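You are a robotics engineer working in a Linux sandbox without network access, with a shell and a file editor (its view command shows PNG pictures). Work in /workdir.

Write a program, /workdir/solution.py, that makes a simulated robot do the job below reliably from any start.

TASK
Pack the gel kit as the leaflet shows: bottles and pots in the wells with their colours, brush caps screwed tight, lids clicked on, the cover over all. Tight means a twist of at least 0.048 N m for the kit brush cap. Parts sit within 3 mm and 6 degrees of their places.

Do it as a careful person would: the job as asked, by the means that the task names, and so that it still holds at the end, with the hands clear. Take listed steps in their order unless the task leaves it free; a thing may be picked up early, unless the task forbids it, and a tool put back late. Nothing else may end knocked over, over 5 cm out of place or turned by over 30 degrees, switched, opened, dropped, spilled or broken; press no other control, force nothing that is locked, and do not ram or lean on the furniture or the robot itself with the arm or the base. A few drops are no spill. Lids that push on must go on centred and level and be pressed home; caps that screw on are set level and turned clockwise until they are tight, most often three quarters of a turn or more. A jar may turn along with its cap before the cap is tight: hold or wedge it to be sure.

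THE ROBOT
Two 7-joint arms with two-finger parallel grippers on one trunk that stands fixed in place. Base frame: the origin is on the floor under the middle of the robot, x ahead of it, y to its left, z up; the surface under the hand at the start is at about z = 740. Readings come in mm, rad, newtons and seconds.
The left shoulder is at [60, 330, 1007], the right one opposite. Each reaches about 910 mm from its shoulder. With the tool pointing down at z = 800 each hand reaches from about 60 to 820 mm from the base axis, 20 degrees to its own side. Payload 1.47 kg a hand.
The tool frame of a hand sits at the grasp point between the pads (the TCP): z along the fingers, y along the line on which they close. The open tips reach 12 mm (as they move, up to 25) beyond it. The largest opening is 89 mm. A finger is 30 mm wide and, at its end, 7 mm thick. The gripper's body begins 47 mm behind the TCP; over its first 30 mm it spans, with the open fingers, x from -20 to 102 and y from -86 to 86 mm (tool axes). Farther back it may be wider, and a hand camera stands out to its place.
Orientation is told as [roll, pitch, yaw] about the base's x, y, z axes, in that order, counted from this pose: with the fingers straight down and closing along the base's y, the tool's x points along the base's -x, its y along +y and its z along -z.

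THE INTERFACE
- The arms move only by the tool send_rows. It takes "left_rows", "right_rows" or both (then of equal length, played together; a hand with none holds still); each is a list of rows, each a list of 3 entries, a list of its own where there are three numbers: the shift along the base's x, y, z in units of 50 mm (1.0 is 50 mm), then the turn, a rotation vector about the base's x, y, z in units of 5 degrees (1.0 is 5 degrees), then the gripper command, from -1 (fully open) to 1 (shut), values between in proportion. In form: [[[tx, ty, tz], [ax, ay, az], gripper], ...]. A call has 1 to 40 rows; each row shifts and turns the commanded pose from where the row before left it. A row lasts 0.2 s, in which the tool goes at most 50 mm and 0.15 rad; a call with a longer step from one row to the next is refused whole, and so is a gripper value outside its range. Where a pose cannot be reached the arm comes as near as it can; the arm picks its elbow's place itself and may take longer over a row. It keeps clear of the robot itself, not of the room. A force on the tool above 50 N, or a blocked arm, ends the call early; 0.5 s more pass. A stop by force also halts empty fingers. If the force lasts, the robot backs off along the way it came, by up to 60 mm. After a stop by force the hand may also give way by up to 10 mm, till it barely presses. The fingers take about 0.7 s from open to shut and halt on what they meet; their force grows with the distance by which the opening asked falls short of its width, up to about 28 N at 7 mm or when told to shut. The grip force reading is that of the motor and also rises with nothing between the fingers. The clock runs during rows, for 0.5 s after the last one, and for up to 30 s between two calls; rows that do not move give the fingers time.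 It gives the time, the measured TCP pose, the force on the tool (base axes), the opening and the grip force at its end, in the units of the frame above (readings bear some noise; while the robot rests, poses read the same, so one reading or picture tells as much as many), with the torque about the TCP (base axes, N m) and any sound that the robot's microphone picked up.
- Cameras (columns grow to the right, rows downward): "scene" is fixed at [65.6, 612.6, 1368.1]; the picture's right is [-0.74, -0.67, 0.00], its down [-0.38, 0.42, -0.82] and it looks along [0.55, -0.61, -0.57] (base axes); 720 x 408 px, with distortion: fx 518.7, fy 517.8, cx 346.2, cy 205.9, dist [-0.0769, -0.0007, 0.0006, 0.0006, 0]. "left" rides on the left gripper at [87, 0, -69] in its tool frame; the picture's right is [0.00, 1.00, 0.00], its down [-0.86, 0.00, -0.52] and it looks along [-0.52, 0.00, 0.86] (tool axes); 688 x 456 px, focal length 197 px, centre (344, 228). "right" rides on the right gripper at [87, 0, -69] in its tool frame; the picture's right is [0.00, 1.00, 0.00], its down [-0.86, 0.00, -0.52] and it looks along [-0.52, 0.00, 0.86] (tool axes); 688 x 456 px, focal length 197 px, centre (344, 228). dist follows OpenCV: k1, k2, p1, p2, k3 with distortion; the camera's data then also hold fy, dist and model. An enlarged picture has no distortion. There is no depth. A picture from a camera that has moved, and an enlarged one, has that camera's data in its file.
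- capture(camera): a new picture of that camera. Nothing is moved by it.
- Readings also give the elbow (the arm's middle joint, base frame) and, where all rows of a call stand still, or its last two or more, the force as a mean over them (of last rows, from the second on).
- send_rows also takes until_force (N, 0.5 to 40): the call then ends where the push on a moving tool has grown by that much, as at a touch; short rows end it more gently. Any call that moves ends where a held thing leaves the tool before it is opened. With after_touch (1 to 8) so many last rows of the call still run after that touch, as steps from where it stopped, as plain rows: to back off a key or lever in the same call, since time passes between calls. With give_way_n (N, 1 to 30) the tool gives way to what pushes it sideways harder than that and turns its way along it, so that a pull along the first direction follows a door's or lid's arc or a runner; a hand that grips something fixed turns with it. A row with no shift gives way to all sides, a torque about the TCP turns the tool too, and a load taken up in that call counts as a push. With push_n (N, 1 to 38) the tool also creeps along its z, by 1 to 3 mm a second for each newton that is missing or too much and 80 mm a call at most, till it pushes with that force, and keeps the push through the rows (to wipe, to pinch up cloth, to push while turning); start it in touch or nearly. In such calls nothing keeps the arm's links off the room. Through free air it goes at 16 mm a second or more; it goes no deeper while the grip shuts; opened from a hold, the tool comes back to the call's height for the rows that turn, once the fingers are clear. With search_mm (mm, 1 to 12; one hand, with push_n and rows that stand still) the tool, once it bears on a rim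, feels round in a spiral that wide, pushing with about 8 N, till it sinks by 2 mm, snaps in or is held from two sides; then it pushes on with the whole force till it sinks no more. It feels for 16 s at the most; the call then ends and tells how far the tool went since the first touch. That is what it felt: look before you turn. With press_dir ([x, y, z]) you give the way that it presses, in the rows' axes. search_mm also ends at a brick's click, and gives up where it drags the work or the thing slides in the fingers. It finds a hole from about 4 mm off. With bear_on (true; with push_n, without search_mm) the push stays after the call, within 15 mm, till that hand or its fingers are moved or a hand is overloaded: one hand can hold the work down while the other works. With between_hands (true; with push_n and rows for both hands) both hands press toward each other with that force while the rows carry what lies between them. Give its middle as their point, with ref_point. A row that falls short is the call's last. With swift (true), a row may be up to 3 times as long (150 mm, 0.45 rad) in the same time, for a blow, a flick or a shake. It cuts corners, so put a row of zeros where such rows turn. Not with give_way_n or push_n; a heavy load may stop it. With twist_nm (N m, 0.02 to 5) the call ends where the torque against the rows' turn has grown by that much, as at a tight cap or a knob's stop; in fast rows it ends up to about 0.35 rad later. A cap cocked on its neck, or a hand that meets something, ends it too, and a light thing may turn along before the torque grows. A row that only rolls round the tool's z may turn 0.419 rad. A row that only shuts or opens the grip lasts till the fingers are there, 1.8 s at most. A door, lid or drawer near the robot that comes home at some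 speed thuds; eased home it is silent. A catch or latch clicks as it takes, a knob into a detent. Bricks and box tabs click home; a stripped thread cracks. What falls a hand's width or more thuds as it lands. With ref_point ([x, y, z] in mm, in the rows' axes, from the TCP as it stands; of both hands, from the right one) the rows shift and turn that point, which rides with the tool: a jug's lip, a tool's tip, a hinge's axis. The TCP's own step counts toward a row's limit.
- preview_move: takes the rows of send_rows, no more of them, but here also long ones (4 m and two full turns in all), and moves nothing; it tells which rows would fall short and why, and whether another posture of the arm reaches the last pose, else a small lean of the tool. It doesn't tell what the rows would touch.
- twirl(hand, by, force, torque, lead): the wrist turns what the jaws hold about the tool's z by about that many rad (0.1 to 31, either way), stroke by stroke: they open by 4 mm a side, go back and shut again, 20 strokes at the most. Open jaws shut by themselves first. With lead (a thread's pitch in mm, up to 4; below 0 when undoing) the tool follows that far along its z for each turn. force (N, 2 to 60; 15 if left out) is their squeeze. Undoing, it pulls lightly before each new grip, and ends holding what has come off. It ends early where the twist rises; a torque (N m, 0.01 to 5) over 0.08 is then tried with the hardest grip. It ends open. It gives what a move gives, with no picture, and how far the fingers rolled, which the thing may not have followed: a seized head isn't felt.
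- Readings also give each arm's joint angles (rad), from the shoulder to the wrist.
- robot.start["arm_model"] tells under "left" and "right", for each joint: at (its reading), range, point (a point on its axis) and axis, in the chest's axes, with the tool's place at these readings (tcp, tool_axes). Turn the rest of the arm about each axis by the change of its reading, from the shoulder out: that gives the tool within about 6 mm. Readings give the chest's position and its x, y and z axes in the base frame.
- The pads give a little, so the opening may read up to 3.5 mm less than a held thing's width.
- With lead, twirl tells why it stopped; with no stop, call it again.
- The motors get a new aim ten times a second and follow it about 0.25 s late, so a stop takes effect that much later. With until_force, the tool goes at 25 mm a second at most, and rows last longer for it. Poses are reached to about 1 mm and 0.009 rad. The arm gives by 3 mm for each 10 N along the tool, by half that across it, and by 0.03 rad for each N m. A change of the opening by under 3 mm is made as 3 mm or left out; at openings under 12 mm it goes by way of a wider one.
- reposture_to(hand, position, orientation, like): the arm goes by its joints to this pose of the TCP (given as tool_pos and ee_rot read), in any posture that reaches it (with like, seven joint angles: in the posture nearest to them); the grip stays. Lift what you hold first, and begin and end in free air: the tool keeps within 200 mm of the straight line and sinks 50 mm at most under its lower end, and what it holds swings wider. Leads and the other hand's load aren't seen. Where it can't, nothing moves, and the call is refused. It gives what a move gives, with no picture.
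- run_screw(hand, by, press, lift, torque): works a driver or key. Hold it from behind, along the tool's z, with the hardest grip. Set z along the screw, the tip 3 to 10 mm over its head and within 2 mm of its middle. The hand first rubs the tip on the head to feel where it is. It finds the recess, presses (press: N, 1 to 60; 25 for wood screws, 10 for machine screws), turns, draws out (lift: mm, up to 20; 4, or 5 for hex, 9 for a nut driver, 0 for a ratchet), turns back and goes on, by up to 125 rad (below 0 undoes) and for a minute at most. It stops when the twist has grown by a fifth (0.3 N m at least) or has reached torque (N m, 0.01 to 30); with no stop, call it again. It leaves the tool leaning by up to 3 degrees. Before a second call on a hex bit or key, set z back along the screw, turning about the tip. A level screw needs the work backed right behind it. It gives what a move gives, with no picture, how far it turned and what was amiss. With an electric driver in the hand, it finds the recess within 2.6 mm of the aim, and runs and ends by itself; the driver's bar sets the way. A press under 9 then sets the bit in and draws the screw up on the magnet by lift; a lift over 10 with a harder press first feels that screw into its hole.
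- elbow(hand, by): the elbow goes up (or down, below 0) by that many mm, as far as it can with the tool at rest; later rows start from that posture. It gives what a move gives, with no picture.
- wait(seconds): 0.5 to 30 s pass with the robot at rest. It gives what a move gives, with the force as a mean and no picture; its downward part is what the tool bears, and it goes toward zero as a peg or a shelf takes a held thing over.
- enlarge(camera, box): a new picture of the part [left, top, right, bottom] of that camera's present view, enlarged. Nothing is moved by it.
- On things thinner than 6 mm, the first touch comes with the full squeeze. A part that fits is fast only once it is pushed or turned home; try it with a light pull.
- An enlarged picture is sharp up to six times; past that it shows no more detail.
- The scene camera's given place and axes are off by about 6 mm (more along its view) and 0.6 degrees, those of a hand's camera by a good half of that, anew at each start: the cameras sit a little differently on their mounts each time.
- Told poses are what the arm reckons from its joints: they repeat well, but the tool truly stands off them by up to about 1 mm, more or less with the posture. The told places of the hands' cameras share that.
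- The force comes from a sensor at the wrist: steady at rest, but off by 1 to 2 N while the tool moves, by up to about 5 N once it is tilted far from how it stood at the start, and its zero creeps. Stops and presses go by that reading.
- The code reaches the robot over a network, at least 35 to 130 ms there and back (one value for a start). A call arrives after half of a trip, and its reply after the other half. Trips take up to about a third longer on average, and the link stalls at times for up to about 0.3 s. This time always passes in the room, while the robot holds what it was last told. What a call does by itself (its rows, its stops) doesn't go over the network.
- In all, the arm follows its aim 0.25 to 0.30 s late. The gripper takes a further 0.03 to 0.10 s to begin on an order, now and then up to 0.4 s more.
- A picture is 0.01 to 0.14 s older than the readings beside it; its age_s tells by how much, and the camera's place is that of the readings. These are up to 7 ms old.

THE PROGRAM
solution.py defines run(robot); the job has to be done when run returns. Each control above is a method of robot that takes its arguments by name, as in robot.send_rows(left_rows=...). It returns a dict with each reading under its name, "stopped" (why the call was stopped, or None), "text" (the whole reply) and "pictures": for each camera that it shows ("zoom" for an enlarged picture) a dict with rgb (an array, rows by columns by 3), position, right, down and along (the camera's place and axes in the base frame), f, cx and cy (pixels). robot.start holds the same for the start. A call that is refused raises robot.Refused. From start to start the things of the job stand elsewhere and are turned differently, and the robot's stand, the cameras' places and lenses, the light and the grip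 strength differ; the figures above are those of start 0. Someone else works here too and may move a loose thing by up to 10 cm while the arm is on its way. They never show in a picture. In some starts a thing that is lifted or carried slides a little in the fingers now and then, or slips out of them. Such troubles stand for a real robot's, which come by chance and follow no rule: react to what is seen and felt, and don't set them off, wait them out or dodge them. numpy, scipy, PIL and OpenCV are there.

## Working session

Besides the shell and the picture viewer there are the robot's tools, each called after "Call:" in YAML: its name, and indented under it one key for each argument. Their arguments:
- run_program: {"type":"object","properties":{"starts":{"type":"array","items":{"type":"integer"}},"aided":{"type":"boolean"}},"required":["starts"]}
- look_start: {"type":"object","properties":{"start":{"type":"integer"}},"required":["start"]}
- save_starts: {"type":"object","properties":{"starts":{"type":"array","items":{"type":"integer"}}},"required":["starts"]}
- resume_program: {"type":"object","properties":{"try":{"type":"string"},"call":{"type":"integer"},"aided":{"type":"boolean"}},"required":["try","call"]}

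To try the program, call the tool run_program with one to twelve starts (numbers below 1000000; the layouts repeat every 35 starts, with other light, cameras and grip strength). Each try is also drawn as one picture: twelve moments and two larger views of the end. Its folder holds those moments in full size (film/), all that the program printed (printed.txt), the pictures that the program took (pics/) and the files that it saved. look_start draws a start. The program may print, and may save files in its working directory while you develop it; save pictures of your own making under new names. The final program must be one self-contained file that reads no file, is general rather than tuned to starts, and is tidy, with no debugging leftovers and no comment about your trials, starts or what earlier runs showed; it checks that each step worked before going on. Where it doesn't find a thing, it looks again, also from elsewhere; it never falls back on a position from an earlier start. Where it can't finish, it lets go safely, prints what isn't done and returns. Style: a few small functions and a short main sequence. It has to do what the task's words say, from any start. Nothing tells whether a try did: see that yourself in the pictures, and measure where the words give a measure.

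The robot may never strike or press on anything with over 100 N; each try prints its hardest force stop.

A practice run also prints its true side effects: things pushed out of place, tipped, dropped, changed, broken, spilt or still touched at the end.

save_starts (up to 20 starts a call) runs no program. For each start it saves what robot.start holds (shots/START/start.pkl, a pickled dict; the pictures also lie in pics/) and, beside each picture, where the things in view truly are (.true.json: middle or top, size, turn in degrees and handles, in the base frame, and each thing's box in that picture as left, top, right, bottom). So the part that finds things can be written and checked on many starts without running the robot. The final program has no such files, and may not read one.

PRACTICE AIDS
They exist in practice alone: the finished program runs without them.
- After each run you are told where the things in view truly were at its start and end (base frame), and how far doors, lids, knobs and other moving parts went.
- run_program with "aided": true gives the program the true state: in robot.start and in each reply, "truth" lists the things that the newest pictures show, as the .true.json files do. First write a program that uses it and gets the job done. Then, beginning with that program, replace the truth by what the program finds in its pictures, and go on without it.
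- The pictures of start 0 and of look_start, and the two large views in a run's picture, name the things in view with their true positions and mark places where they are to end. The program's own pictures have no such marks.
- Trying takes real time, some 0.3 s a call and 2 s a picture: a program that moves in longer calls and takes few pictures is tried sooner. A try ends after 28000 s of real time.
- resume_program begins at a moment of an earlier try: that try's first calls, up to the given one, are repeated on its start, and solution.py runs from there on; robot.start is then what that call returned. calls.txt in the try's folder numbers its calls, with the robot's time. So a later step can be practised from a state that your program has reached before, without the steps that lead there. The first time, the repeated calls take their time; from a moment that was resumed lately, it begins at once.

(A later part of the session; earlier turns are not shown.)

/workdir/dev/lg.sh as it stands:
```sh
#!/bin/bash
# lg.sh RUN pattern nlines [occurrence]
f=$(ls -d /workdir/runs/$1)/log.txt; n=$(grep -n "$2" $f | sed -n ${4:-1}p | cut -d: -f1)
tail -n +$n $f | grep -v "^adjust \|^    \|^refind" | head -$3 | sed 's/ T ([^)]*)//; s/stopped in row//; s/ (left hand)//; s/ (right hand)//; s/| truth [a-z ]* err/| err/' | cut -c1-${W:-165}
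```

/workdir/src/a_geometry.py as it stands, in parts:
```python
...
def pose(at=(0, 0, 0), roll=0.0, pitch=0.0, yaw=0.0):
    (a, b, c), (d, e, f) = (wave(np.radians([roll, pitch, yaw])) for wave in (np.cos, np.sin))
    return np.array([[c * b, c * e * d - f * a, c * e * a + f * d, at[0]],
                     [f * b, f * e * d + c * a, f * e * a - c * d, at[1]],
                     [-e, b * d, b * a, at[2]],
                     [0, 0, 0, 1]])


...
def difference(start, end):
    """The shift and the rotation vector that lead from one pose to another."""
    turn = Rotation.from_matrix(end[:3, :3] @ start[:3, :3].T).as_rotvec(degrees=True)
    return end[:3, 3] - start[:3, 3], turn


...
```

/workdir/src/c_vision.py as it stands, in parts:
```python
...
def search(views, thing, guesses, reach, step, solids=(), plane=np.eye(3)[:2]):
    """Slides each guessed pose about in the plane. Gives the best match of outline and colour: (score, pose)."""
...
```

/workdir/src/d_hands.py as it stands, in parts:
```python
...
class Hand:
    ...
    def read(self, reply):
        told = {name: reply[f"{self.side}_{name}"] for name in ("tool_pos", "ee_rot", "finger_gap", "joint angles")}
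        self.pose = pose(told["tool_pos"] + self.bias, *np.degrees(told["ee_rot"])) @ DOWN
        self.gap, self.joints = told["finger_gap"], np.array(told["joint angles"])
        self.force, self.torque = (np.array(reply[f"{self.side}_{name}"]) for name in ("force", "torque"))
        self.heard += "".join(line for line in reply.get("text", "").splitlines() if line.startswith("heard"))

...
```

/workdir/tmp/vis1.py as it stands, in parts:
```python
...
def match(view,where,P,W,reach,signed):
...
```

```bash
cd /workdir; for s in 20 22 23; do echo == $s; cat runs/029_start$s/printed.txt | cut -c1-160 | head -50; done
```

```text
== 20
Set down to be taken anew: the part does not go in
Set down to be taken anew: the part does not go in
Set down to be taken anew: the part does not go in
Set down to be taken anew: the part does not go in
Set down to be taken anew: the part does not go in
Set down to be taken anew: the part does not go in
Set down to be taken anew: the part does not go in
Set down to be taken anew: the part has slid in the fingers
Set down to be taken anew: the part does not go in
Set down to be taken anew: the part does not go in
Set down to be taken anew: the part does not go in
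Set down to be taken anew: the part has slid in the fingers
Set down to be taken anew: the part does not go in
Set down to be taken anew: the part has slid in the fingers
Set down to be taken anew: the part does not go in
Set down to be taken anew: the part does not go in
Set down to be taken anew: the part does not go in
Set down to be taken anew: the part does not go in
Set down to be taken anew: the part has slid in the fingers
Set down to be taken anew: the part does not go in
Gave up: too many setbacks
Not done: cap on the purple bottle, cap on the teal bottle, gold pot, silver pot, blue pot, lid on the gold pot, lid on the silver pot, lid on the blue pot, lef
clock 4028 wall 3988 cpu 72 calls 2546
== 22
cap on the red bottle: the tray is not where it was seen
Set down to be taken anew: the tray is not where it was seen
The kit is packed.
clock 1472 wall 1254 cpu 85 calls 964
== 23
lid on the gold pot: the fingers did not close on the part
lid on the gold pot: the tray is not where it was seen
lid on the gold pot: the fingers did not close on the part
lid on the gold pot: the tray is not where it was seen
lid on the silver pot: there is no room for the fingers
lid on the silver pot: the lid was turned over and has to be found again
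lid on the silver pot: the fingers did not close on the part
lid on the silver pot: there is no room for the fingers
lid on the silver pot: the fingers did not close on the part
lid on the blue pot: the lid was turned over and has to be found again
lid on the blue pot: the lid was turned over and has to be found again
lid on the blue pot: the fingers did not close on the part
lid on the blue pot: the lid was turned over and has to be found again
lid on the blue pot: the lid was turned over and has to be found again
lid on the blue pot: the lid was turned over and has to be found again
lid on the blue pot: the lid was turned over and has to be found again
lid on the blue pot: the lid was turned over and has to be found again
lid on the blue pot: the lid was turned over and has to be found again
lid on the blue pot: the fingers did not close on the part
lid on the blue pot: the fingers met something
lid on the blue pot: the lid was turned over and has to be found again
lid on the blue pot: the lid was turned over and has to be found again
lid on the blue pot: the lid was turned over and has to be found again
Gave up: too many setbacks
Not done: lid on the blue pot, left emery board, right emery board, buffing block, cover
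clock 5292 wall 6404 cpu 553 calls 4372
```

```bash
cd /workdir; W=190 dev/lg.sh 029_start20 "==== cap on the purple" 75 1
```

```text
deliver ==== cap on the purple bottle t451 call 275
plan_for white cap 10.0 right grasp (665.5 -205.1 772.0) (-0 -20 194) open 29 hold (-13.9 -0.0 29.9) -> cap on the purple bottle 0.2s
pick 
  #276 t456 l 21 (298.4 450.3 1021.2) (0.0 20.0 179.8) F (0.2 -0.4 -0.5) gap 28.8 q (-26 72 -4)
  #278 t460 r 20 (664.8 -205.8 827.1) (0.0 -20.0 -165.8) F (-0.1 -0.4 -0.2) gap 88.8 q (-36 99 10)
  #279 t462 r 1 (665.0 -206.1 827.4) (0.0 -19.9 -165.8) F (-0.2 -0.5 0.1) gap 28.8 q (-36 99 10)
  #280 view r (665.12 -205.90 827.33) (0.0 -20.0 194.2) bend 1.00 slack 13
confirm white cap (644.1 -210.0 748.6) y14.1 t90.0 | err (2.4 0.1 -0.3) yaw -76.0 tilt 90
  #281 t463 r 1 (666.2 -204.4 827.4) (0.0 -19.9 -165.8) F (0.0 -0.5 0.2) gap 28.8 q (-36 99 10)
  #282 t466 r 14 u (666.7 -204.2 772.6) (0.0 -19.9 -165.9) F (-0.3 -0.6 0.3) gap 28.8 q (-36 93 11)
  #283 t467 r 1 (666.7 -204.2 772.6) (0.0 -19.9 -165.9) F (0.0 -0.3 0.2) gap 16.8 q (-36 93 11)
  #284 t468 r 2 (666.1 -204.6 827.3) (0.0 -20.0 -165.9) F (0.0 -0.6 0.2) gap 16.8 q (-37 100 11)
put 
  #286 t473 r 20 (659.6 56.7 858.8) (-0.1 69.8 -120.0) F (-0.4 -2.0 1.2) gap 16.8 q (-65 -36 16)
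  #287 view r (660.11 57.74 859.35) (-0.2 69.6 240.1) bend 0.51 slack 171
check_hold (-13.96 -0.18 29.83) at (671.4 77.9 835.9) y60.2 t0.2 | err (0.3 -0.1 2.4) yaw -106.0 tilt 1
check_tray (631.4 101.0 739.4) y0.1 t0.0
  #288 t474 r 1 (659.3 55.4 846.5) (-0.8 70.2 -120.6) F (-0.5 -2.0 0.7) gap 16.8 q (-64 -37 14)
  #289 view r (660.03 56.66 847.04) (-0.8 70.1 239.5) bend 0.51 slack 169
check_hold (-13.92 -0.34 29.88) at (671.2 77.2 823.8) y60.2 t0.4 | err (0.2 0.1 2.3) yaw -106.0 tilt 0
check_tray (631.5 101.3 739.3) y0.1 t0.0
  #290 t475 r 1 (659.6 55.6 846.7) (1.4 69.8 -119.1) F (-0.7 -1.7 0.8) gap 16.8 q (-61 -37 13)
insert 
  #291 t481 r 40 u (659.4 56.3 817.2) (1.2 69.8 -119.2) F (-0.5 -2.1 1.2) gap 16.8 q (-60 -38 10)  27: touch
  #292 t482 r 1 (659.7 55.7 817.0) (1.2 69.9 -119.1) F (-1.1 -1.7 1.9) gap 16.8 q (-60 -38 10)
  #293 t483 r 1 (659.5 56.8 816.7) (1.3 69.8 -119.1) F (-0.5 -1.9 0.9) gap 16.8 q (-60 -38 10)
  #294 t484 r 1 (659.4 55.7 815.6) (1.2 69.8 -119.2) F (-0.6 -1.8 0.8) gap 16.8 q (-60 -39 10)
  #295 t485 r 1 (659.5 55.7 815.6) (1.2 69.8 -119.2) F (-0.8 -1.8 0.9) gap 16.8 q (-60 -39 10)
  #296 t485 r 1 (659.6 55.9 814.5) (1.2 69.8 -119.2) F (-0.9 -2.0 1.1) gap 16.8 q (-60 -39 10)
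  #297 t486 r 1 (659.5 55.8 813.3) (1.2 69.8 -119.2) F (-0.7 -1.7 0.9) gap 16.8 q (-60 -39 10)
  #298 t487 r 1 (659.2 56.1 811.9) (1.1 69.8 -119.3) F (-1.2 -1.5 0.3) gap 16.8 q (-60 -39 10)
  #299 t488 r 11 u (659.2 56.1 811.7) (1.1 69.8 -119.3) F (-1.4 -1.9 0.9) gap 16.8 q (-60 -39 10)  3: touch
  #300 t489 r 1 (659.2 56.0 811.6) (1.2 69.9 -119.2) F (-1.2 -2.2 2.2) gap 16.8 q (-60 -39 9)
  #301 t490 r 1 (659.1 56.0 811.5) (1.1 70.0 -119.3) F (-1.0 -2.2 3.2) gap 16.8 q (-60 -39 9)
  #302 t490 r 1 (659.1 55.9 811.5) (1.1 70.1 -119.3) F (-1.1 -2.5 4.9) gap 16.8 q (-60 -39 9)
sink gap 2.8 calls 12
  #303 t492 r 3 (659.1 54.3 843.4) (1.2 69.8 -119.2) F (-0.5 -1.9 0.4) gap 16.8 q (-61 -37 12)
  #304 t497 r 38 u (659.2 54.9 822.7) (1.3 69.7 -119.1) F (-0.7 -1.6 1.0) gap 16.8 q (-61 -38 10)  20: touch
  #305 t498 r 1 (659.2 55.1 821.3) (1.2 69.7 -119.1) F (-0.8 -1.6 0.6) gap 16.8 q (-61 -38 10)
  #306 t498 r 1 (659.2 55.1 821.5) (1.2 69.7 -119.1) F (-0.8 -1.7 0.5) gap 16.8 q (-61 -38 10)
  #307 t499 r 1 (659.1 55.1 820.5) (1.2 69.7 -119.1) F (-1.0 -1.9 0.6) gap 16.8 q (-61 -38 10)
  #308 t500 r 1 (659.0 55.2 819.2) (1.2 69.7 -119.1) F (-0.5 -1.8 0.5) gap 16.8 q (-61 -38 10)
  #309 t501 r 1 (659.0 55.2 818.2) (1.2 69.7 -119.1) F (-0.5 -2.1 0.7) gap 16.8 q (-61 -38 10)
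  #310 t502 r 1 (659.0 55.2 818.3) (1.2 69.7 -119.1) F (-0.7 -2.1 0.6) gap 16.8 q (-61 -38 10)
  #311 t502 r 1 (659.2 55.3 817.0) (1.2 69.7 -119.1) F (-0.7 -1.9 0.5) gap 16.8 q (-61 -38 10)
  #312 t505 r 16 u (659.0 55.1 811.7) (1.2 69.8 -119.1) F (-0.8 -1.8 1.7) gap 16.8 q (-60 -38 10)  8: touch
  #313 t505 r 1 (659.0 55.1 811.6) (1.2 69.9 -119.1) F (-1.0 -2.0 2.9) gap 16.8 q (-60 -39 10)
  #314 t506 r 1 (659.0 55.2 811.6) (1.5 69.8 -118.8) F (-0.5 -1.3 4.5) gap 16.8 q (-60 -39 9)
sink gap 2.9 calls 11
  #315 t507 r 3 (660.4 55.8 845.2) (1.6 69.4 -118.8) F (-0.6 -2.3 0.5) gap 16.8 q (-62 -36 13)
  #316 t512 r 39 u (659.3 55.7 822.4) (1.6 69.3 -118.8) F (-0.9 -2.1 0.5) gap 16.8 q (-61 -37 10)  21: touch
  #317 t513 r 1 (659.4 56.3 821.7) (1.2 69.3 -119.0) F (-2.7 -2.3 1.3) gap 16.8 q (-61 -37 11)
  #318 t514 r 1 (659.3 56.0 821.5) (1.4 69.3 -118.9) F (-1.8 -2.2 0.9) gap 16.8 q (-61 -37 10)
  #319 t514 r 1 (659.0 55.7 820.3) (1.5 69.4 -118.8) F (-1.0 -2.0 0.7) gap 16.8 q (-61 -37 10)
  #320 t515 r 1 (659.1 55.8 819.1) (1.6 69.4 -118.8) F (-1.1 -2.2 0.8) gap 16.8 q (-61 -37 10)
  #321 t516 r 1 (659.1 55.8 819.2) (1.6 69.4 -118.7) F (-0.9 -2.0 0.7) gap 16.8 q (-61 -37 10)
  #322 t517 r 1 (659.3 55.8 818.0) (1.6 69.4 -118.7) F (-0.7 -2.2 0.9) gap 16.8 q (-61 -37 10)
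  #323 t518 r 1 (658.1 55.9 817.0) (1.6 69.4 -118.8) F (-0.7 -2.1 0.7) gap 16.8 q (-60 -38 10)
  #324 t520 r 16 u (658.9 56.2 811.9) (1.7 69.4 -118.7) F (-0.2 -2.2 1.6) gap 16.8 q (-60 -38 9)  8: touch
  #325 t520 r 1 (658.9 56.1 811.8) (1.6 69.5 -118.7) F (-0.6 -2.2 2.9) gap 16.8 q (-60 -38 9)
  #326 t521 r 1 (658.9 56.1 811.8) (1.5 69.6 -118.8) F (-0.5 -2.3 3.7) gap 16.8 q (-60 -38 9)
  #327 t522 r 1 (658.9 56.1 811.7) (1.5 69.6 -118.8) F (-1.0 -2.6 4.8) gap 16.8 q (-60 -38 9)
sink gap 3.0 calls 12
  #328 t523 r 3 (660.3 56.0 844.2) (1.1 69.8 -119.7) F (-0.6 -2.0 0.8) gap 16.8 q (-60 -37 11)
  #329 t528 r 38 u (660.6 55.1 825.5) (1.3 69.9 -119.5) F (-0.5 -1.8 1.7) gap 16.8 q (-59 -38 10)  19: touch
  #330 t528 r 1 (660.6 55.0 825.5) (1.4 70.0 -119.4) F (-1.0 -2.2 3.0) gap 16.8 q (-59 -38 10)
  #331 t529 r 1 (660.5 54.9 825.3) (1.4 70.1 -119.3) F (-1.5 -2.6 4.6) gap 16.8 q (-59 -38 9)
  #332 t530 r 1 (660.9 55.1 825.5) (0.9 69.9 -119.9) F (-0.9 -2.2 5.3) gap 16.8 q (-60 -38 10)
sink gap 16.8 calls 4
  #333 t531 r 2 (658.2 56.0 843.8) (0.6 69.6 -119.7) F (-0.6 -1.8 0.7) gap 16.8 q (-61 -36 12)
  #334 t538 r 38 u (658.3 55.9 811.7) (0.6 69.6 -119.7) F (-0.5 -2.1 1.4) gap 16.8 q (-60 -38 9)  30: touch
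  #335 t538 r 1 (658.0 55.8 811.7) (1.0 69.8 -119.4) F (0.6 -2.3 2.8) gap 16.8 q (-60 -38 9)
  #336 t539 r 1 (658.1 55.8 811.6) (0.6 69.8 -119.7) F (0.1 -2.4 3.6) gap 16.8 q (-60 -38 9)
  #337 t540 r 1 (658.1 55.8 811.5) (0.6 69.8 -119.8) F (-0.7 -2.8 5.0) gap 16.8 q (-60 -38 9)
sink gap 2.8 calls 4
```

```bash
cd /workdir; grep -n "deliver ====\|^fasten\|^!!\|^plan_for\|^inspect\|^survey missing\|^press" runs/029_start23/log.txt | sed -n '/lid on the gold/,$p' | head -70 | cut -c1-200
```

```text
818:deliver ==== lid on the gold pot t931 call 533
819:plan_for black lid 3.9 left grasp (738.5 187.9 767.8) (0 -0 120) open 46 hold (0.0 -0.0 27.8) -> lid on the gold pot 1.7s
864:press 
874:fasten black lid False
875:deliver ==== lid on the gold pot t982 call 571
876:plan_for black lid 3.1 left grasp (669.6 128.0 810.1) (0 -10 134) open 46 hold (12.9 0.0 27.7) -> lid on the gold pot 1.7s
886:!! pick: the fingers did not close on the part
888:!! deliver: the fingers did not close on the part
942:inspect [624, 627] black lid from (382.4 306.0 740.0) y0.2 t0.0: 0.04 (391.3 322.9 743.5) y52.2 t19.8 | no truth near
947:inspect [630, 633] black lid from (674.1 122.4 776.5) y0.2 t0.0: 0.22 (672.5 121.9 787.5) y-179.4 t180.0 | truth pot lid err (-1.5 -1.0 -0.0) yaw -118.0 tilt 0
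948:survey missing []
958:deliver ==== lid on the gold pot t1072 call 633
959:plan_for black lid 7.2 right grasp (512.0 -272.1 771.5) (-0 20 134) open 46 hold (-13.7 0.0 28.5) -> lid on the gold pot 1.2s
2334:press 
2340:!! check_tray: the tray is not where it was seen
2341:!! press: the tray is not where it was seen
2342:!! fasten: the tray is not where it was seen
2377:survey missing []
2387:press 
2398:fasten black lid False
2399:deliver ==== lid on the gold pot t2368 call 2038
2400:plan_for black lid 3.2 left grasp (713.4 138.7 808.3) (-0 -0 170) open 46 hold (0.0 0.0 27.8) -> lid on the gold pot 1.1s
2410:!! pick: the fingers did not close on the part
2412:!! deliver: the fingers did not close on the part
2449:inspect [2089, 2092] black lid from (712.3 138.1 776.5) y-9.0 t0.0: 0.21 (711.1 138.2 787.5) y171.0 t180.0 | truth pot lid err (-0.9 -0.7 -0.0) yaw -90.0 tilt 0
2450:survey missing []
2460:deliver ==== lid on the gold pot t2442 call 2092
2461:plan_for black lid 12.0 right grasp (915.6 -262.9 770.4) (0 50 210) open 46 hold (-17.8 0.0 26.0) -> lid on the gold pot 0.7s
3364:press 
3371:!! check_tray: the tray is not where it was seen
3372:!! press: the tray is not where it was seen
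3373:!! fasten: the tray is not where it was seen
3412:inspect [3027, 3030] black lid from (590.6 107.0 740.0) y-0.9 t0.0: 0.38 (592.4 107.4 751.0) y-179.5 t180.0 | no truth near
3417:inspect [3033, 3036] black lid from (586.5 171.6 740.0) y-0.4 t0.0: 0.36 (588.3 172.2 751.0) y-178.5 t180.0 | no truth near
3418:survey missing []
3428:press 
3449:fasten black lid True
3450:deliver ==== lid on the silver pot t3346 call 3055
3451:plan_for black lid 21.6 left grasp (585.0 120.0 768.3) (0 60 121) open 46 hold (-7.7 0.0 21.3) -> spot (518.4 273.9 757.0) y-90.0 t90.0 13.0s
3458:!! pick: there is no room for the fingers
3460:!! deliver: there is no room for the fingers
3499:inspect [3105, 3108] black lid from (590.6 107.5 740.0) y0.4 t0.0: 0.40 (592.7 107.4 751.0) y175.7 t180.0 | no truth near
3500:survey missing []
3509:deliver ==== lid on the silver pot t3432 call 3108
3510:plan_for black lid 21.6 left grasp (577.7 182.3 768.3) (0 60 136) open 46 hold (-7.7 0.0 21.3) -> spot (518.4 273.9 757.0) y-90.0 t90.0 14.0s
3537:!! put: the lid was turned over and has to be found again
3539:!! deliver: the lid was turned over and has to be found again
3576:inspect [3171, 3174] black lid from (519.1 300.5 740.0) y-0.4 t0.0: 0.26 (517.8 296.3 740.0) y-1.9 t0.0 | no truth near
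3577:survey missing []
3586:deliver ==== lid on the silver pot t3540 call 3174
3587:plan_for black lid 3.9 left grasp (517.8 296.3 767.8) (0 -0 178) open 46 hold (0.0 0.0 27.8) -> lid on the silver pot 0.9s
3623:press 
3633:fasten black lid False
3634:deliver ==== lid on the silver pot t3577 call 3203
3635:plan_for black lid 5.0 left grasp (693.4 89.0 808.3) (0 -0 129) open 46 hold (-0.0 0.0 27.8) -> lid on the silver pot 0.8s
3645:!! pick: the fingers did not close on the part
3647:!! deliver: the fingers did not close on the part
3684:inspect [3254, 3257] black lid from (691.9 88.7 776.5) y-4.7 t0.0: 0.21 (693.7 87.4 776.5) y-3.6 t0.0 | truth silver glitter pot err (1.7 -1.5 15.0) yaw 135.0 tilt 0
3685:survey missing []
3694:deliver ==== lid on the silver pot t3652 call 3257
3695:plan_for black lid 5.1 left grasp (693.7 87.4 804.3) (-0 -0 131) open 46 hold (0.0 0.0 27.8) -> lid on the silver pot 0.8s
3702:!! pick: there is no room for the fingers
3704:!! deliver: there is no room for the fingers
3756:inspect [3305, 3308] black lid from (692.7 88.9 776.5) y-5.3 t0.0: 0.19 (693.8 87.4 776.5) y-3.8 t0.0 | truth silver glitter pot err (1.8 -1.5 15.0) yaw 135.0 tilt 0
3757:survey missing []
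3766:deliver ==== lid on the silver pot t3722 call 3308
3767:plan_for black lid 6.2 left grasp (696.4 85.7 808.0) (0 20 146) open 46 hold (-13.7 0.0 28.5) -> lid on the silver pot 1.1s
3817:press 
3827:fasten black lid False
3828:deliver ==== lid on the silver pot t3766 call 3341
```

```bash
cd /workdir; sed -n 818,888p runs/029_start23/log.txt | grep -v "^adjust\|^refind" | cut -c1-200; echo; sed -n 3587,3647p runs/029_start23/log.txt | grep -v "^adjust\|^refind" | cut -c1-200
```

```text
deliver ==== lid on the gold pot t931 call 533
plan_for black lid 3.9 left grasp (738.5 187.9 767.8) (0 -0 120) open 46 hold (0.0 -0.0 27.8) -> lid on the gold pot 1.7s
pick 
  #534 t939 r 26 (298.1 -449.7 1020.3) (0.1 20.1 -179.9) F (0.6 1.4 0.4) T (-0.200 0.130 -0.090) gap 40.3 q (-7 66 -22)
  #536 t944 l 23 (739.8 188.3 826.1) (0.2 -0.1 120.2) F (0.2 0.2 0.1) T (-0.020 0.040 0.020) gap 40.3 q (36 74 -62)
  #537 t945 l 1 (739.7 188.3 825.7) (0.2 -0.1 120.2) F (0.4 0.5 0.2) T (-0.070 0.060 0.010) gap 46.5 q (36 74 -62)
  #538 view l (738.33 189.65 823.25) (0.1 -0.1 120.2) bend 0.92 slack 28
confirm black lid (739.2 187.4 740.0) y0.8 t0.0 | truth pot lid err (1.2 -0.6 0.5) yaw -173.0 tilt 0
  #539 t946 l 1 (740.4 186.1 825.9) (0.0 0.4 120.6) F (0.4 0.5 0.3) T (-0.080 0.050 0.020) gap 46.5 q (36 74 -62)
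  #540 t950 l 14 u (740.6 186.6 770.7) (0.1 0.3 120.6) F (0.4 0.5 0.5) T (-0.070 0.060 0.010) gap 46.5 q (40 69 -63)
  #541 t951 l 1 (740.6 186.4 771.3) (-0.4 0.2 120.7) F (0.2 0.6 0.8) T (-0.050 0.030 0.010) gap 33.9 q (40 68 -63)
  #542 t952 l 2 (740.7 186.5 826.4) (-0.3 0.2 120.7) F (0.2 0.3 0.0) T (-0.040 0.040 0.010) gap 33.9 q (37 74 -62)
put 
  #544 t956 l 13 (676.5 121.9 830.4) (0.0 -0.1 -179.8) F (0.6 0.5 -0.1) T (-0.070 0.090 0.020) gap 33.9 q (44 70 -3)
  #545 view l (674.33 121.63 827.70) (0.1 -0.0 180.3) bend 0.86 slack 72
check_hold (0.35 -0.67 28.13) at (674.7 122.3 799.6) y60.3 t0.3 | truth pot lid err (0.6 0.3 0.1) yaw -114.0 tilt 1
check_tray (679.9 50.6 739.7) y-0.6 t0.0
  #546 t957 l 1 (676.4 122.3 820.5) (0.1 -0.1 179.7) F (0.4 0.3 0.2) T (-0.040 0.070 0.010) gap 33.9 q (44 69 -3)
  #547 view l (673.92 121.81 817.71) (0.1 -0.1 179.7) bend 0.84 slack 74
check_hold (0.39 -0.78 28.16) at (674.3 122.6 789.5) y59.7 t0.5 | truth pot lid err (0.2 0.6 0.0) yaw -114.0 tilt 0
check_tray (679.7 50.7 739.7) y-0.9 t0.0
  #548 t958 l 1 (677.3 122.2 820.0) (0.1 -0.9 179.0) F (0.2 0.3 -0.1) T (-0.040 0.040 0.020) gap 33.9 q (44 70 -4)
insert 
  #549 t961 l 20 u (677.3 122.3 810.3) (0.1 -0.9 179.0) F (0.3 0.1 0.3) T (-0.020 0.050 0.010) gap 33.9 q (44 69 -4) stopped in row 11 (left hand): touch
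  #550 t961 l 1 (677.5 122.4 810.5) (0.1 -0.9 179.0) F (-0.2 0.4 2.2) T (-0.020 0.060 0.020) gap 33.9 q (44 69 -4)
  #551 t962 l 1 (677.4 122.1 808.9) (0.1 -0.9 179.0) F (0.2 0.6 0.3) T (-0.070 0.040 0.020) gap 33.9 q (44 69 -4)
  #552 t963 l 1 (677.5 122.3 807.8) (0.1 -0.9 179.0) F (0.3 0.3 0.0) T (-0.040 0.040 0.010) gap 33.9 q (44 69 -4)
  #553 t964 l 1 (677.5 122.3 807.8) (0.1 -0.9 179.0) F (0.4 0.5 0.3) T (-0.080 0.050 0.010) gap 33.9 q (44 69 -4)
  #554 t965 l 1 (677.7 122.3 807.6) (0.2 -0.8 179.0) F (0.4 0.5 2.0) T (-0.070 0.030 0.020) gap 33.9 q (44 69 -4)
  #555 t966 l 1 (677.9 122.3 807.5) (0.2 -0.8 179.0) F (0.2 0.4 3.6) T (-0.030 0.050 0.020) gap 33.9 q (44 69 -4)
  #556 t966 l 1 (678.0 122.3 807.5) (0.2 -0.8 179.0) F (0.3 0.5 3.6) T (-0.040 0.040 0.020) gap 33.9 q (44 69 -4)
  #557 t967 l 9 u (678.0 122.5 807.8) (0.2 -0.9 179.0) F (0.4 0.4 1.5) T (-0.060 0.060 0.010) gap 33.9 q (44 69 -4) stopped in row 2 (left hand): touch
  #558 t968 l 1 (677.6 123.0 807.7) (0.2 -0.8 179.0) F (0.8 0.2 2.2) T (-0.080 0.040 0.010) gap 33.9 q (44 69 -4)
  #559 t969 l 1 (677.9 123.0 807.6) (0.2 -0.8 179.0) F (0.3 0.3 3.9) T (-0.040 0.080 0.000) gap 33.9 q (44 69 -4)
  #560 t970 l 1 (678.0 123.0 807.6) (0.2 -0.8 179.0) F (0.3 0.5 3.8) T (-0.080 0.060 0.000) gap 33.9 q (44 69 -4)
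  #561 t971 l 1 (678.1 122.7 807.5) (0.1 -0.7 179.0) F (0.4 0.8 5.2) T (-0.030 0.080 0.000) gap 33.9 q (44 69 -4)
sink gap 0.5 calls 13
  #562 t972 l 1 (677.9 122.8 807.5) (0.1 -0.9 179.0) F (0.3 0.5 0.0) T (-0.060 0.030 0.010) gap 43.7 q (44 69 -4)
  #563 t973 l 2 (677.5 122.7 859.7) (0.2 -0.8 179.0) F (0.7 0.0 0.1) T (0.010 0.090 0.020) gap 43.7 q (41 74 -2)
press 
  #565 t975 l 5 (676.8 121.7 860.4) (-0.1 -0.1 161.2) F (0.1 0.2 0.2) T (-0.020 0.010 0.010) gap 43.7 q (39 72 -19)
  #566 t976 l 1 (676.6 122.2 860.4) (-0.1 -0.2 161.3) F (0.3 0.6 0.1) T (-0.090 0.050 0.010) gap 13.7 q (39 72 -19)
  #567 view l (674.59 122.26 857.99) (-0.1 -0.2 161.3) bend 0.89 slack 67
check_tray (680.0 50.3 739.6) y-0.9 t0.0
  #568 t977 l 1 (677.3 123.1 859.4) (-0.1 -0.2 161.3) F (0.1 0.5 0.4) T (-0.060 0.020 0.010) gap 13.7 q (39 72 -19)
  #569 t979 l 9 u (677.6 122.8 825.2) (-0.1 -0.2 161.3) F (0.3 0.3 0.2) T (-0.040 0.030 0.020) gap 13.7 q (40 68 -20)
  #570 t981 l 7 u (678.0 122.5 813.4) (-0.1 -0.1 161.3) F (-0.1 0.5 2.7) T (-0.050 0.100 0.020) gap 13.7 q (40 67 -20)
  #571 t982 l 2 (675.8 122.9 863.4) (0.1 0.1 161.3) F (0.2 0.6 -0.3) T (-0.090 0.030 0.010) gap 13.7 q (39 72 -20)
fasten black lid False
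deliver ==== lid on the gold pot t982 call 571
plan_for black lid 3.1 left grasp (669.6 128.0 810.1) (0 -10 134) open 46 hold (12.9 0.0 27.7) -> lid on the gold pot 1.7s
pick 
  #573 t986 l 7 (672.1 127.6 868.0) (0.0 -10.1 134.0) F (0.3 0.2 0.4) T (-0.050 0.040 0.020) gap 13.7 q (29 85 -40)
  #574 t987 l 1 (672.1 127.8 867.8) (-0.1 -10.1 134.0) F (0.3 0.0 0.2) T (-0.020 0.050 0.020) gap 46.5 q (29 85 -40)
  #575 view l (669.80 128.57 865.45) (-0.1 -10.1 134.1) bend 0.98 slack 32
confirm black lid (675.8 119.7 780.5) y58.3 t0.0 | truth pot lid err (1.8 -3.2 4.0) yaw -115.0 tilt 0
  #576 t988 l 1 (672.6 124.2 868.0) (-0.1 -9.6 133.5) F (0.4 0.2 0.2) T (-0.030 0.060 0.030) gap 46.5 q (30 85 -40)
  #577 t992 l 14 u (672.7 124.5 812.3) (0.0 -9.7 133.5) F (0.3 -0.1 0.1) T (0.010 0.030 0.020) gap 46.5 q (32 79 -41)
  #578 t993 l 1 (673.1 124.5 814.8) (-0.1 -9.5 133.5) F (0.9 0.2 2.4) T (-0.080 0.010 0.030) gap 25.5 q (32 79 -41)
!! pick: the fingers did not close on the part
set_down 
!! deliver: the fingers did not close on the part

plan_for black lid 3.9 left grasp (517.8 296.3 767.8) (0 -0 178) open 46 hold (0.0 0.0 27.8) -> lid on the silver pot 0.9s
pick 
  #3176 t3544 l 8 (519.9 296.9 824.3) (0.0 -0.1 177.8) F (0.6 -0.5 0.7) T (0.040 0.060 0.030) gap 88.5 q (21 42 -13) stops so far: 1, the hardest at 50 N
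  #3177 t3545 l 1 (519.8 297.0 824.6) (-0.1 0.0 177.8) F (0.7 -0.5 0.8) T (0.060 0.090 0.030) gap 45.9 q (21 42 -13) stops so far: 1, the hardest at 50 N
  #3178 view l (517.69 296.61 821.70) (-0.1 -0.0 177.9) bend 0.63 slack 261
confirm black lid (516.8 296.8 740.0) y-0.3 t0.0 | no truth near
  #3179 t3546 l 1 (519.7 297.0 825.8) (-0.1 0.0 179.7) F (0.7 -0.6 0.5) T (0.080 0.090 0.020) gap 45.9 q (21 42 -11) stops so far: 1, the hardest at 50 N
  #3180 t3549 l 14 u (519.9 296.9 771.1) (-0.1 -0.1 179.7) F (0.6 -0.2 0.9) T (0.010 0.060 0.030) gap 45.9 q (30 36 -18) stops so far: 1, the hardest at 50 N
  #3181 t3551 l 1 (519.3 297.6 771.6) (0.0 0.1 179.7) F (0.9 -0.3 0.9) T (0.010 0.120 0.020) gap 33.6 q (30 36 -18) stops so far: 1, the hardest at 50 N
  #3182 t3552 l 2 (519.4 296.9 826.5) (0.1 0.1 179.7) F (0.9 -0.7 0.6) T (0.070 0.110 0.030) gap 33.6 q (21 42 -11) stops so far: 1, the hardest at 50 N
put 
  #3184 t3556 l 14 (694.6 88.9 831.7) (-0.1 0.0 129.6) F (1.0 -0.8 0.9) T (0.090 0.110 0.030) gap 33.6 q (25 68 -41) stops so far: 1, the hardest at 50 N
  #3185 view l (693.09 89.84 828.82) (-0.1 -0.1 129.6) bend 0.90 slack 44
check_hold (-0.05 -0.22 27.76) at (693.2 90.1 801.1) y-50.4 t0.1 | no truth near
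check_tray (696.7 64.2 739.5) y-6.1 t0.0
  #3186 t3557 l 1 (694.5 87.7 818.8) (-0.1 -0.1 129.2) F (0.9 -0.5 0.7) T (0.040 0.120 0.020) gap 33.6 q (25 67 -41) stops so far: 1, the hardest at 50 N
  #3187 view l (692.77 88.61 816.00) (-0.1 -0.1 129.2) bend 0.89 slack 45
check_hold (0.01 -0.35 27.82) at (693.0 88.9 788.2) y-50.8 t0.1 | no truth near
check_tray (696.7 64.0 739.5) y-6.2 t0.0
  #3188 t3558 l 1 (694.8 86.9 820.0) (-0.1 -0.1 128.6) F (0.9 -0.4 0.9) T (0.020 0.100 0.030) gap 33.6 q (25 67 -42) stops so far: 1, the hardest at 50 N
insert 
  #3189 t3561 l 20 u (694.8 87.3 808.2) (-0.1 -0.1 128.6) F (0.8 -0.6 1.6) T (0.070 0.060 0.020) gap 33.6 q (25 66 -42) stops so far: 1, the hardest at 50 N stopped in row 14 (left hand): touch
  #3190 t3562 l 1 (694.9 87.3 808.2) (-0.1 -0.1 128.6) F (0.5 -0.5 2.6) T (0.050 0.080 0.020) gap 33.6 q (25 66 -42) stops so far: 1, the hardest at 50 N
  #3191 t3563 l 1 (694.8 87.3 808.2) (-0.1 -0.1 128.6) F (0.7 -0.6 3.2) T (0.040 0.060 0.020) gap 33.6 q (25 65 -42) stops so far: 1, the hardest at 50 N
  #3192 t3564 l 1 (695.0 87.3 808.1) (-0.1 -0.1 128.6) F (0.2 -0.3 4.6) T (0.050 0.080 0.030) gap 33.6 q (25 66 -42) stops so far: 1, the hardest at 50 N
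  #3193 t3565 l 1 (695.1 87.0 808.1) (-0.2 -0.1 128.7) F (0.4 0.2 6.0) T (0.080 0.080 0.020) gap 33.6 q (25 65 -42) stops so far: 1, the hardest at 50 N
sink gap 1.1 calls 5
  #3194 t3566 l 1 (694.8 87.2 807.9) (0.0 -0.1 128.6) F (0.7 -0.5 0.9) T (0.040 0.090 0.030) gap 43.1 q (25 66 -42) stops so far: 1, the hardest at 50 N
  #3195 t3567 l 2 (693.9 87.4 859.4) (-0.1 -0.1 128.7) F (1.1 -0.3 0.8) T (0.030 0.150 0.020) gap 43.1 q (23 71 -41) stops so far: 1, the hardest at 50 N
press 
  #3197 t3569 l 7 (695.4 87.4 861.5) (0.2 0.0 159.0) F (0.8 -0.3 1.0) T (0.020 0.090 0.010) gap 43.7 q (26 72 -12) stops so far: 1, the hardest at 50 N
  #3198 t3570 l 1 (695.3 87.4 861.0) (0.2 0.0 158.9) F (0.3 -0.2 0.8) T (0.000 0.030 0.020) gap 14.3 q (26 72 -12) stops so far: 1, the hardest at 50 N
  #3199 view l (693.16 87.61 858.31) (0.2 0.0 159.0) bend 0.93 slack 39
check_tray (696.7 64.5 739.5) y-6.3 t0.0
  #3200 t3571 l 1 (695.8 89.2 861.0) (0.2 0.0 159.0) F (1.0 -0.4 0.7) T (0.040 0.120 0.030) gap 14.3 q (26 72 -12) stops so far: 1, the hardest at 50 N
  #3201 t3574 l 9 u (695.4 89.0 825.5) (0.2 0.0 158.9) F (0.5 -0.4 0.7) T (0.040 0.060 0.020) gap 14.3 q (29 69 -13) stops so far: 1, the hardest at 50 N
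  #3202 t3576 l 7 u (695.9 89.0 813.3) (0.2 0.0 158.9) F (0.7 -0.2 3.5) T (0.030 0.090 0.030) gap 14.3 q (29 67 -14) stops so far: 1, the hardest at 50 N
  #3203 t3577 l 2 (694.9 88.4 865.0) (-0.2 -0.1 159.4) F (0.9 -0.1 1.0) T (0.010 0.110 0.020) gap 14.3 q (27 73 -12) stops so far: 1, the hardest at 50 N
fasten black lid False
deliver ==== lid on the silver pot t3577 call 3203
plan_for black lid 5.0 left grasp (693.4 89.0 808.3) (0 -0 129) open 46 hold (-0.0 0.0 27.8) -> lid on the silver pot 0.8s
pick 
  #3205 t3580 l 7 (696.0 88.7 867.0) (0.0 0.2 128.7) F (0.7 -0.3 1.1) T (0.020 0.070 0.020) gap 14.3 q (24 72 -41) stops so far: 1, the hardest at 50 N
  #3206 t3581 l 1 (696.0 88.9 865.5) (0.1 0.1 128.7) F (0.7 -0.2 0.7) T (0.010 0.080 0.020) gap 46.5 q (24 72 -41) stops so far: 1, the hardest at 50 N
  #3207 view l (694.31 89.54 862.80) (0.1 0.2 128.8) bend 0.93 slack 38
confirm black lid (694.4 86.9 780.5) y-49.4 t0.0 | truth silver glitter pot err (2.5 -3.1 19.0) yaw 136.0 tilt 0
  #3208 t3582 l 1 (695.8 85.7 866.5) (0.1 0.1 130.5) F (0.9 -0.2 0.9) T (0.010 0.110 0.020) gap 46.5 q (24 73 -39) stops so far: 1, the hardest at 50 N
  #3209 t3585 l 14 u (695.6 85.6 811.9) (0.1 0.1 130.4) F (0.7 -0.6 0.8) T (0.070 0.080 0.030) gap 46.5 q (25 66 -40) stops so far: 1, the hardest at 50 N
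  #3210 t3586 l 1 (695.8 85.6 813.0) (0.0 0.2 130.4) F (1.3 0.0 3.4) T (-0.010 0.120 0.020) gap 26.3 q (25 66 -40) stops so far: 1, the hardest at 50 N
!! pick: the fingers did not close on the part
set_down 
!! deliver: the fingers did not close on the part
```

```bash
cd /workdir; python - <<'E'
import glob,re
# lid sink gaps and press touches over the runs
for f in sorted(glob.glob('runs/02[3-9]*/log.txt')):
    L=open(f).read().split('\n'); cur=''; out=[]
    for i,l in enumerate(L):
        if l.startswith('deliver ===='): cur=l.split('==== ')[1]
        if l.startswith('press'):
            g=[x for x in L[max(0,i-12):i] if x.startswith('sink gap')]
            j=i
            while j<len(L) and not L[j].startswith(('fasten','!!')): j+=1
            seg=[x for x in L[i:j] if re.match(r'  #\d+ t\d+ ',x)]
            z=lambda x: float(re.search(r'\(([-\d. ]+)\)',x).group(1).split()[2])
            us=[k for k,x in enumerate(seg) if ' u ' in x]
            if len(us)>=2:
                z0=z(seg[us[0]]); z1=z(seg[us[1]]); t='touch' in seg[us[1]]
                zs=[z(x) for x in seg[us[1]:-1]]
                F=[float(re.search(r'F \(([-\d. ]+)\)',x).group(1).split()[2]) for x in seg[us[1]:-1]]
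                out.append('%s|%.1f%s>%.1f F%.0f %s'%(g[-1].split()[2] if g else '-',z0-z1,'t' if t else '',z0-min(zs or [z1]),max(F or [0]),L[j].split()[-1][0] if j<len(L) else '?'))
    if out: print(f.split('/')[1],*out[:6],sep='  ')
E
```

```text
024_start12  0.8|9.4t>11.1 F18 T  -0.5|9.1t>11.4 F20 T
024_start2  1.2|10.3t>12.1 F26 T  -0.3|10.9t>12.9 F26 T
024_start8  -0.7|10.1t>11.7 F17 T  -0.1|10.2t>12.0 F23 T
024_start9  -9.8|13.6>13.6 F0 p  -|13.7>13.7 F0 p  -|12.7>12.7 F0 p  -|13.2>13.2 F0 p  -|13.3>13.3 F0 p  -|12.3>12.3 F0 p
029_start18  -0.3|10.0t>11.7 F16 T  -0.4|10.4t>12.3 F22 T  -0.8|10.0t>11.9 F24 T
029_start19  0.5|10.5t>12.6 F21 T  0.4|9.5t>11.4 F14 T  0.4|10.0t>12.2 F20 T
029_start21  -0.3|10.0t>12.0 F19 T  3.6|10.4t>12.7 F25 T  -0.1|10.5t>12.4 F16 T
029_start22  0.2|9.6t>11.7 F21 T  -0.5|9.5t>11.0 F20 T  0.3|10.0t>11.8 F20 T
029_start23  0.5|11.8>11.8 F3 F  -|12.1>12.1 F2 F  -|12.5t>14.4 F25 T  1.1|12.2>12.2 F4 F  0.5|12.0>12.0 F2 F  1.1|12.3t>14.2 F26 T
```

```bash
cd /workdir; cat > tmp/b1.py <<'E'
import glob,re,sys
exec(open('src/a_geometry.py').read())
DOWN=pose(pitch=180)
for f in sorted(glob.glob('runs/02[3-9]*/log.txt')):
    L=open(f).read().split('\n'); last={}; D={'l':[],'r':[]}
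    for l in L:
        m=re.match(r'  #(\d+) t\d+ ([lr]) .*?\(([-\d. ]+)\) \(([-\d. ]+)\)',l)
        if m: last[m[2]]=(np.array(m[3].split(),float),np.array(m[4].split(),float))
        m=re.match(r'  #(\d+) view ([lr]) \(([-\d. ]+)\) \(([-\d. ]+)\)',l)
        if m and m[2] in last:
            p,r=last[m[2]]; T=pose(p,*r)@DOWN; V=pose(np.array(m[3].split(),float),*np.array(m[4].split(),float))@DOWN
            d,t=difference(T,V); D[m[2]].append((T[:3,:3],d,T[:3,:3].T@t))
    out=f.split('/')[1]
    for s in 'lr':
        if len(D[s])<15: continue
        A=np.vstack([np.c_[np.eye(3),R] for R,d,t in D[s]]); b=np.concatenate([d for R,d,t in D[s]])
        x=np.linalg.lstsq(A,b,rcond=None)[0]
        out+=' | %s base %s tool %s res %.2f rot %s'%(s,x[:3].round(1),x[3:].round(1),(A@x-b).std(),np.mean([t for R,d,t in D[s]],0).round(1))
    print(out)
E
python tmp/b1.py; ls shots | head -50
```

```text
023_start4 | l base [ 0.5 -0.5  0.6] tool [-0.   0.   0.5] res 0.21 rot [-0. -0.  0.] | r base [0.  0.8 0.7] tool [-0.  -0.   0.5] res 0.20 rot [-0.  -0.1  0. ]
023_start5 | l base [-0.7  0.2  0.9] tool [ 0.  -0.2  0.7] res 0.18 rot [ 0.  -0.   0.1] | r base [ 0.3 -0.8  0.8] tool [ 0.  -0.1  0.6] res 0.18 rot [ 0.  -0.   0.1]
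023_start6 | l base [-0.3 -0.7  0.5] tool [ 0.  -0.1  0.6] res 0.24 rot [-0.1 -0.1  0. ] | r base [0.7 0.1 0.5] tool [-0.1 -0.1  0.4] res 0.22 rot [-0.1 -0.1  0. ]
023_start7 | l base [ 0.3 -0.5  0.5] tool [-0.  -0.1  0.4] res 0.19 rot [ 0.1 -0.1  0.1] | r base [0.3 0.9 0.7] tool [-0.  -0.1  0.5] res 0.18 rot [ 0.1 -0.1  0.1]
024_start12 | l base [-0.6 -0.2  0.6] tool [-0.  -0.   0.6] res 0.22 rot [ 0.  -0.1  0.1] | r base [ 0.6 -0.5  0.6] tool [ 0.  -0.1  0.5] res 0.21 rot [ 0. -0.  0.]
024_start2 | l base [-0.6  0.   0.4] tool [0.1 0.2 0.3] res 0.25 rot [-0.  0. -0.] | r base [ 0.6 -0.8  0.7] tool [0.  0.  0.5] res 0.24 rot [-0. -0. -0.]
024_start8 | l base [-0.2  0.8  0.6] tool [0.  0.2 0.5] res 0.19 rot [-0.  -0.1 -0. ] | r base [-0.6 -0.7  0.9] tool [0.  0.1 0.7] res 0.21 rot [ 0.  -0.1 -0.1]
024_start9 | l base [ 0.7 -0.4  0.7] tool [0.  0.1 0.6] res 0.20 rot [-0. -0. -0.] | r base [-0.1  0.9  1. ] tool [-0.1  0.1  0.8] res 0.22 rot [-0. -0. -0.]
025_start13
025_start2 | l base [-0.8  0.1  0.2] tool [0.4 0.2 0. ] res 0.23 rot [-0.  0. -0.] | r base [ 0.6 -0.6  0.7] tool [0.1 0.2 0.6] res 0.23 rot [-0. -0. -0.]
026_start14 | l base [ 0.5 -0.3  0.6] tool [ 0.  -0.1  0.7] res 0.18 rot [-0. -0.  0.] | r base [-0.2  0.6  0.6] tool [ 0.  -0.1  0.7] res 0.18 rot [-0. -0.  0.]
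026_start2 | l base [-0.7 -0.   0.8] tool [0.  0.1 0.6] res 0.23 rot [-0. -0. -0.] | r base [ 0.6 -0.8  0.8] tool [0.  0.  0.6] res 0.20 rot [-0. -0. -0.]
027_start14 | l base [ 0.5 -0.4  0.5] tool [-0.  -0.1  0.6] res 0.19 rot [-0. -0.  0.] | r base [-0.   0.7  0.4] tool [-0.1  0.   0.3] res 0.17 rot [-0.  -0.1  0. ]
027_start15 | l base [-0.3  0.3  0.3] tool [-0.1  0.1  0.3] res 0.20 rot [ 0.1 -0.   0.1] | r base [ 0.5 -0.5  0.6] tool [ 0.  -0.   0.6] res 0.21 rot [0. 0. 0.]
028_start16 | l base [ 0.4 -0.5  0.4] tool [-0.  -0.1  0.4] res 0.21 rot [ 0.  -0.1  0.1] | r base [0.2 0.8 0.8] tool [ 0.1 -0.1  0.7] res 0.22 rot [ 0.  -0.   0.1]
028_start18 | l base [-0.7 -0.3  1. ] tool [-0.   0.   0.8] res 0.22 rot [ 0.  0. -0.] | r base [ 0.9 -0.5  0.9] tool [ 0.  -0.   0.7] res 0.18 rot [-0.  0. -0.]
029_start18 | l base [-0.7 -0.2  0.8] tool [0.  0.1 0.6] res 0.25 rot [ 0. -0. -0.] | r base [ 0.9 -0.5  0.9] tool [0.  0.1 0.6] res 0.21 rot [-0.  0. -0.]
029_start19 | l base [0.1 0.6 0.8] tool [ 0.  -0.   0.8] res 0.17 rot [0. 0. 0.] | r base [-0.4 -0.4  0.6] tool [-0.  -0.   0.7] res 0.19 rot [-0.  0.  0.]
029_start20 | l base [ 0.2 -0.4  0.4] tool [0.  0.2 0.5] res 0.20 rot [-0.  -0.  -0.1] | r base [0.1 0.7 0.5] tool [0.1 0.2 0.5] res 0.24 rot [-0.  -0.1 -0.1]
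029_start21 | l base [-0.1  0.6  0.5] tool [0.  0.  0.6] res 0.26 rot [ 0. -0.  0.] | r base [-0.4 -0.6  0.5] tool [ 0.  -0.   0.6] res 0.27 rot [ 0. -0.  0.]
029_start22 | l base [0.5 0.4 0.8] tool [ 0.  -0.1  0.6] res 0.17 rot [-0.  -0.1  0. ] | r base [-1.1  0.2  0.9] tool [ 0.  -0.   0.5] res 0.21 rot [-0.  -0.1  0.1]
029_start23 | l base [-0.6 -0.4  0.7] tool [-1.6  0.   3.4] res 0.19 rot [ 0.  0. -0.] | r base [ 0.9 -0.4  0.7] tool [ 0.  -0.1  0.6] res 0.19 rot [-0.  0. -0.]
0
1
10
11
12
13
14
15
16
17
18
19
2
20
21
22
23
24
25
26
27
28
29
3
30
31
32
33
34
4
5
6
7
8
9
```

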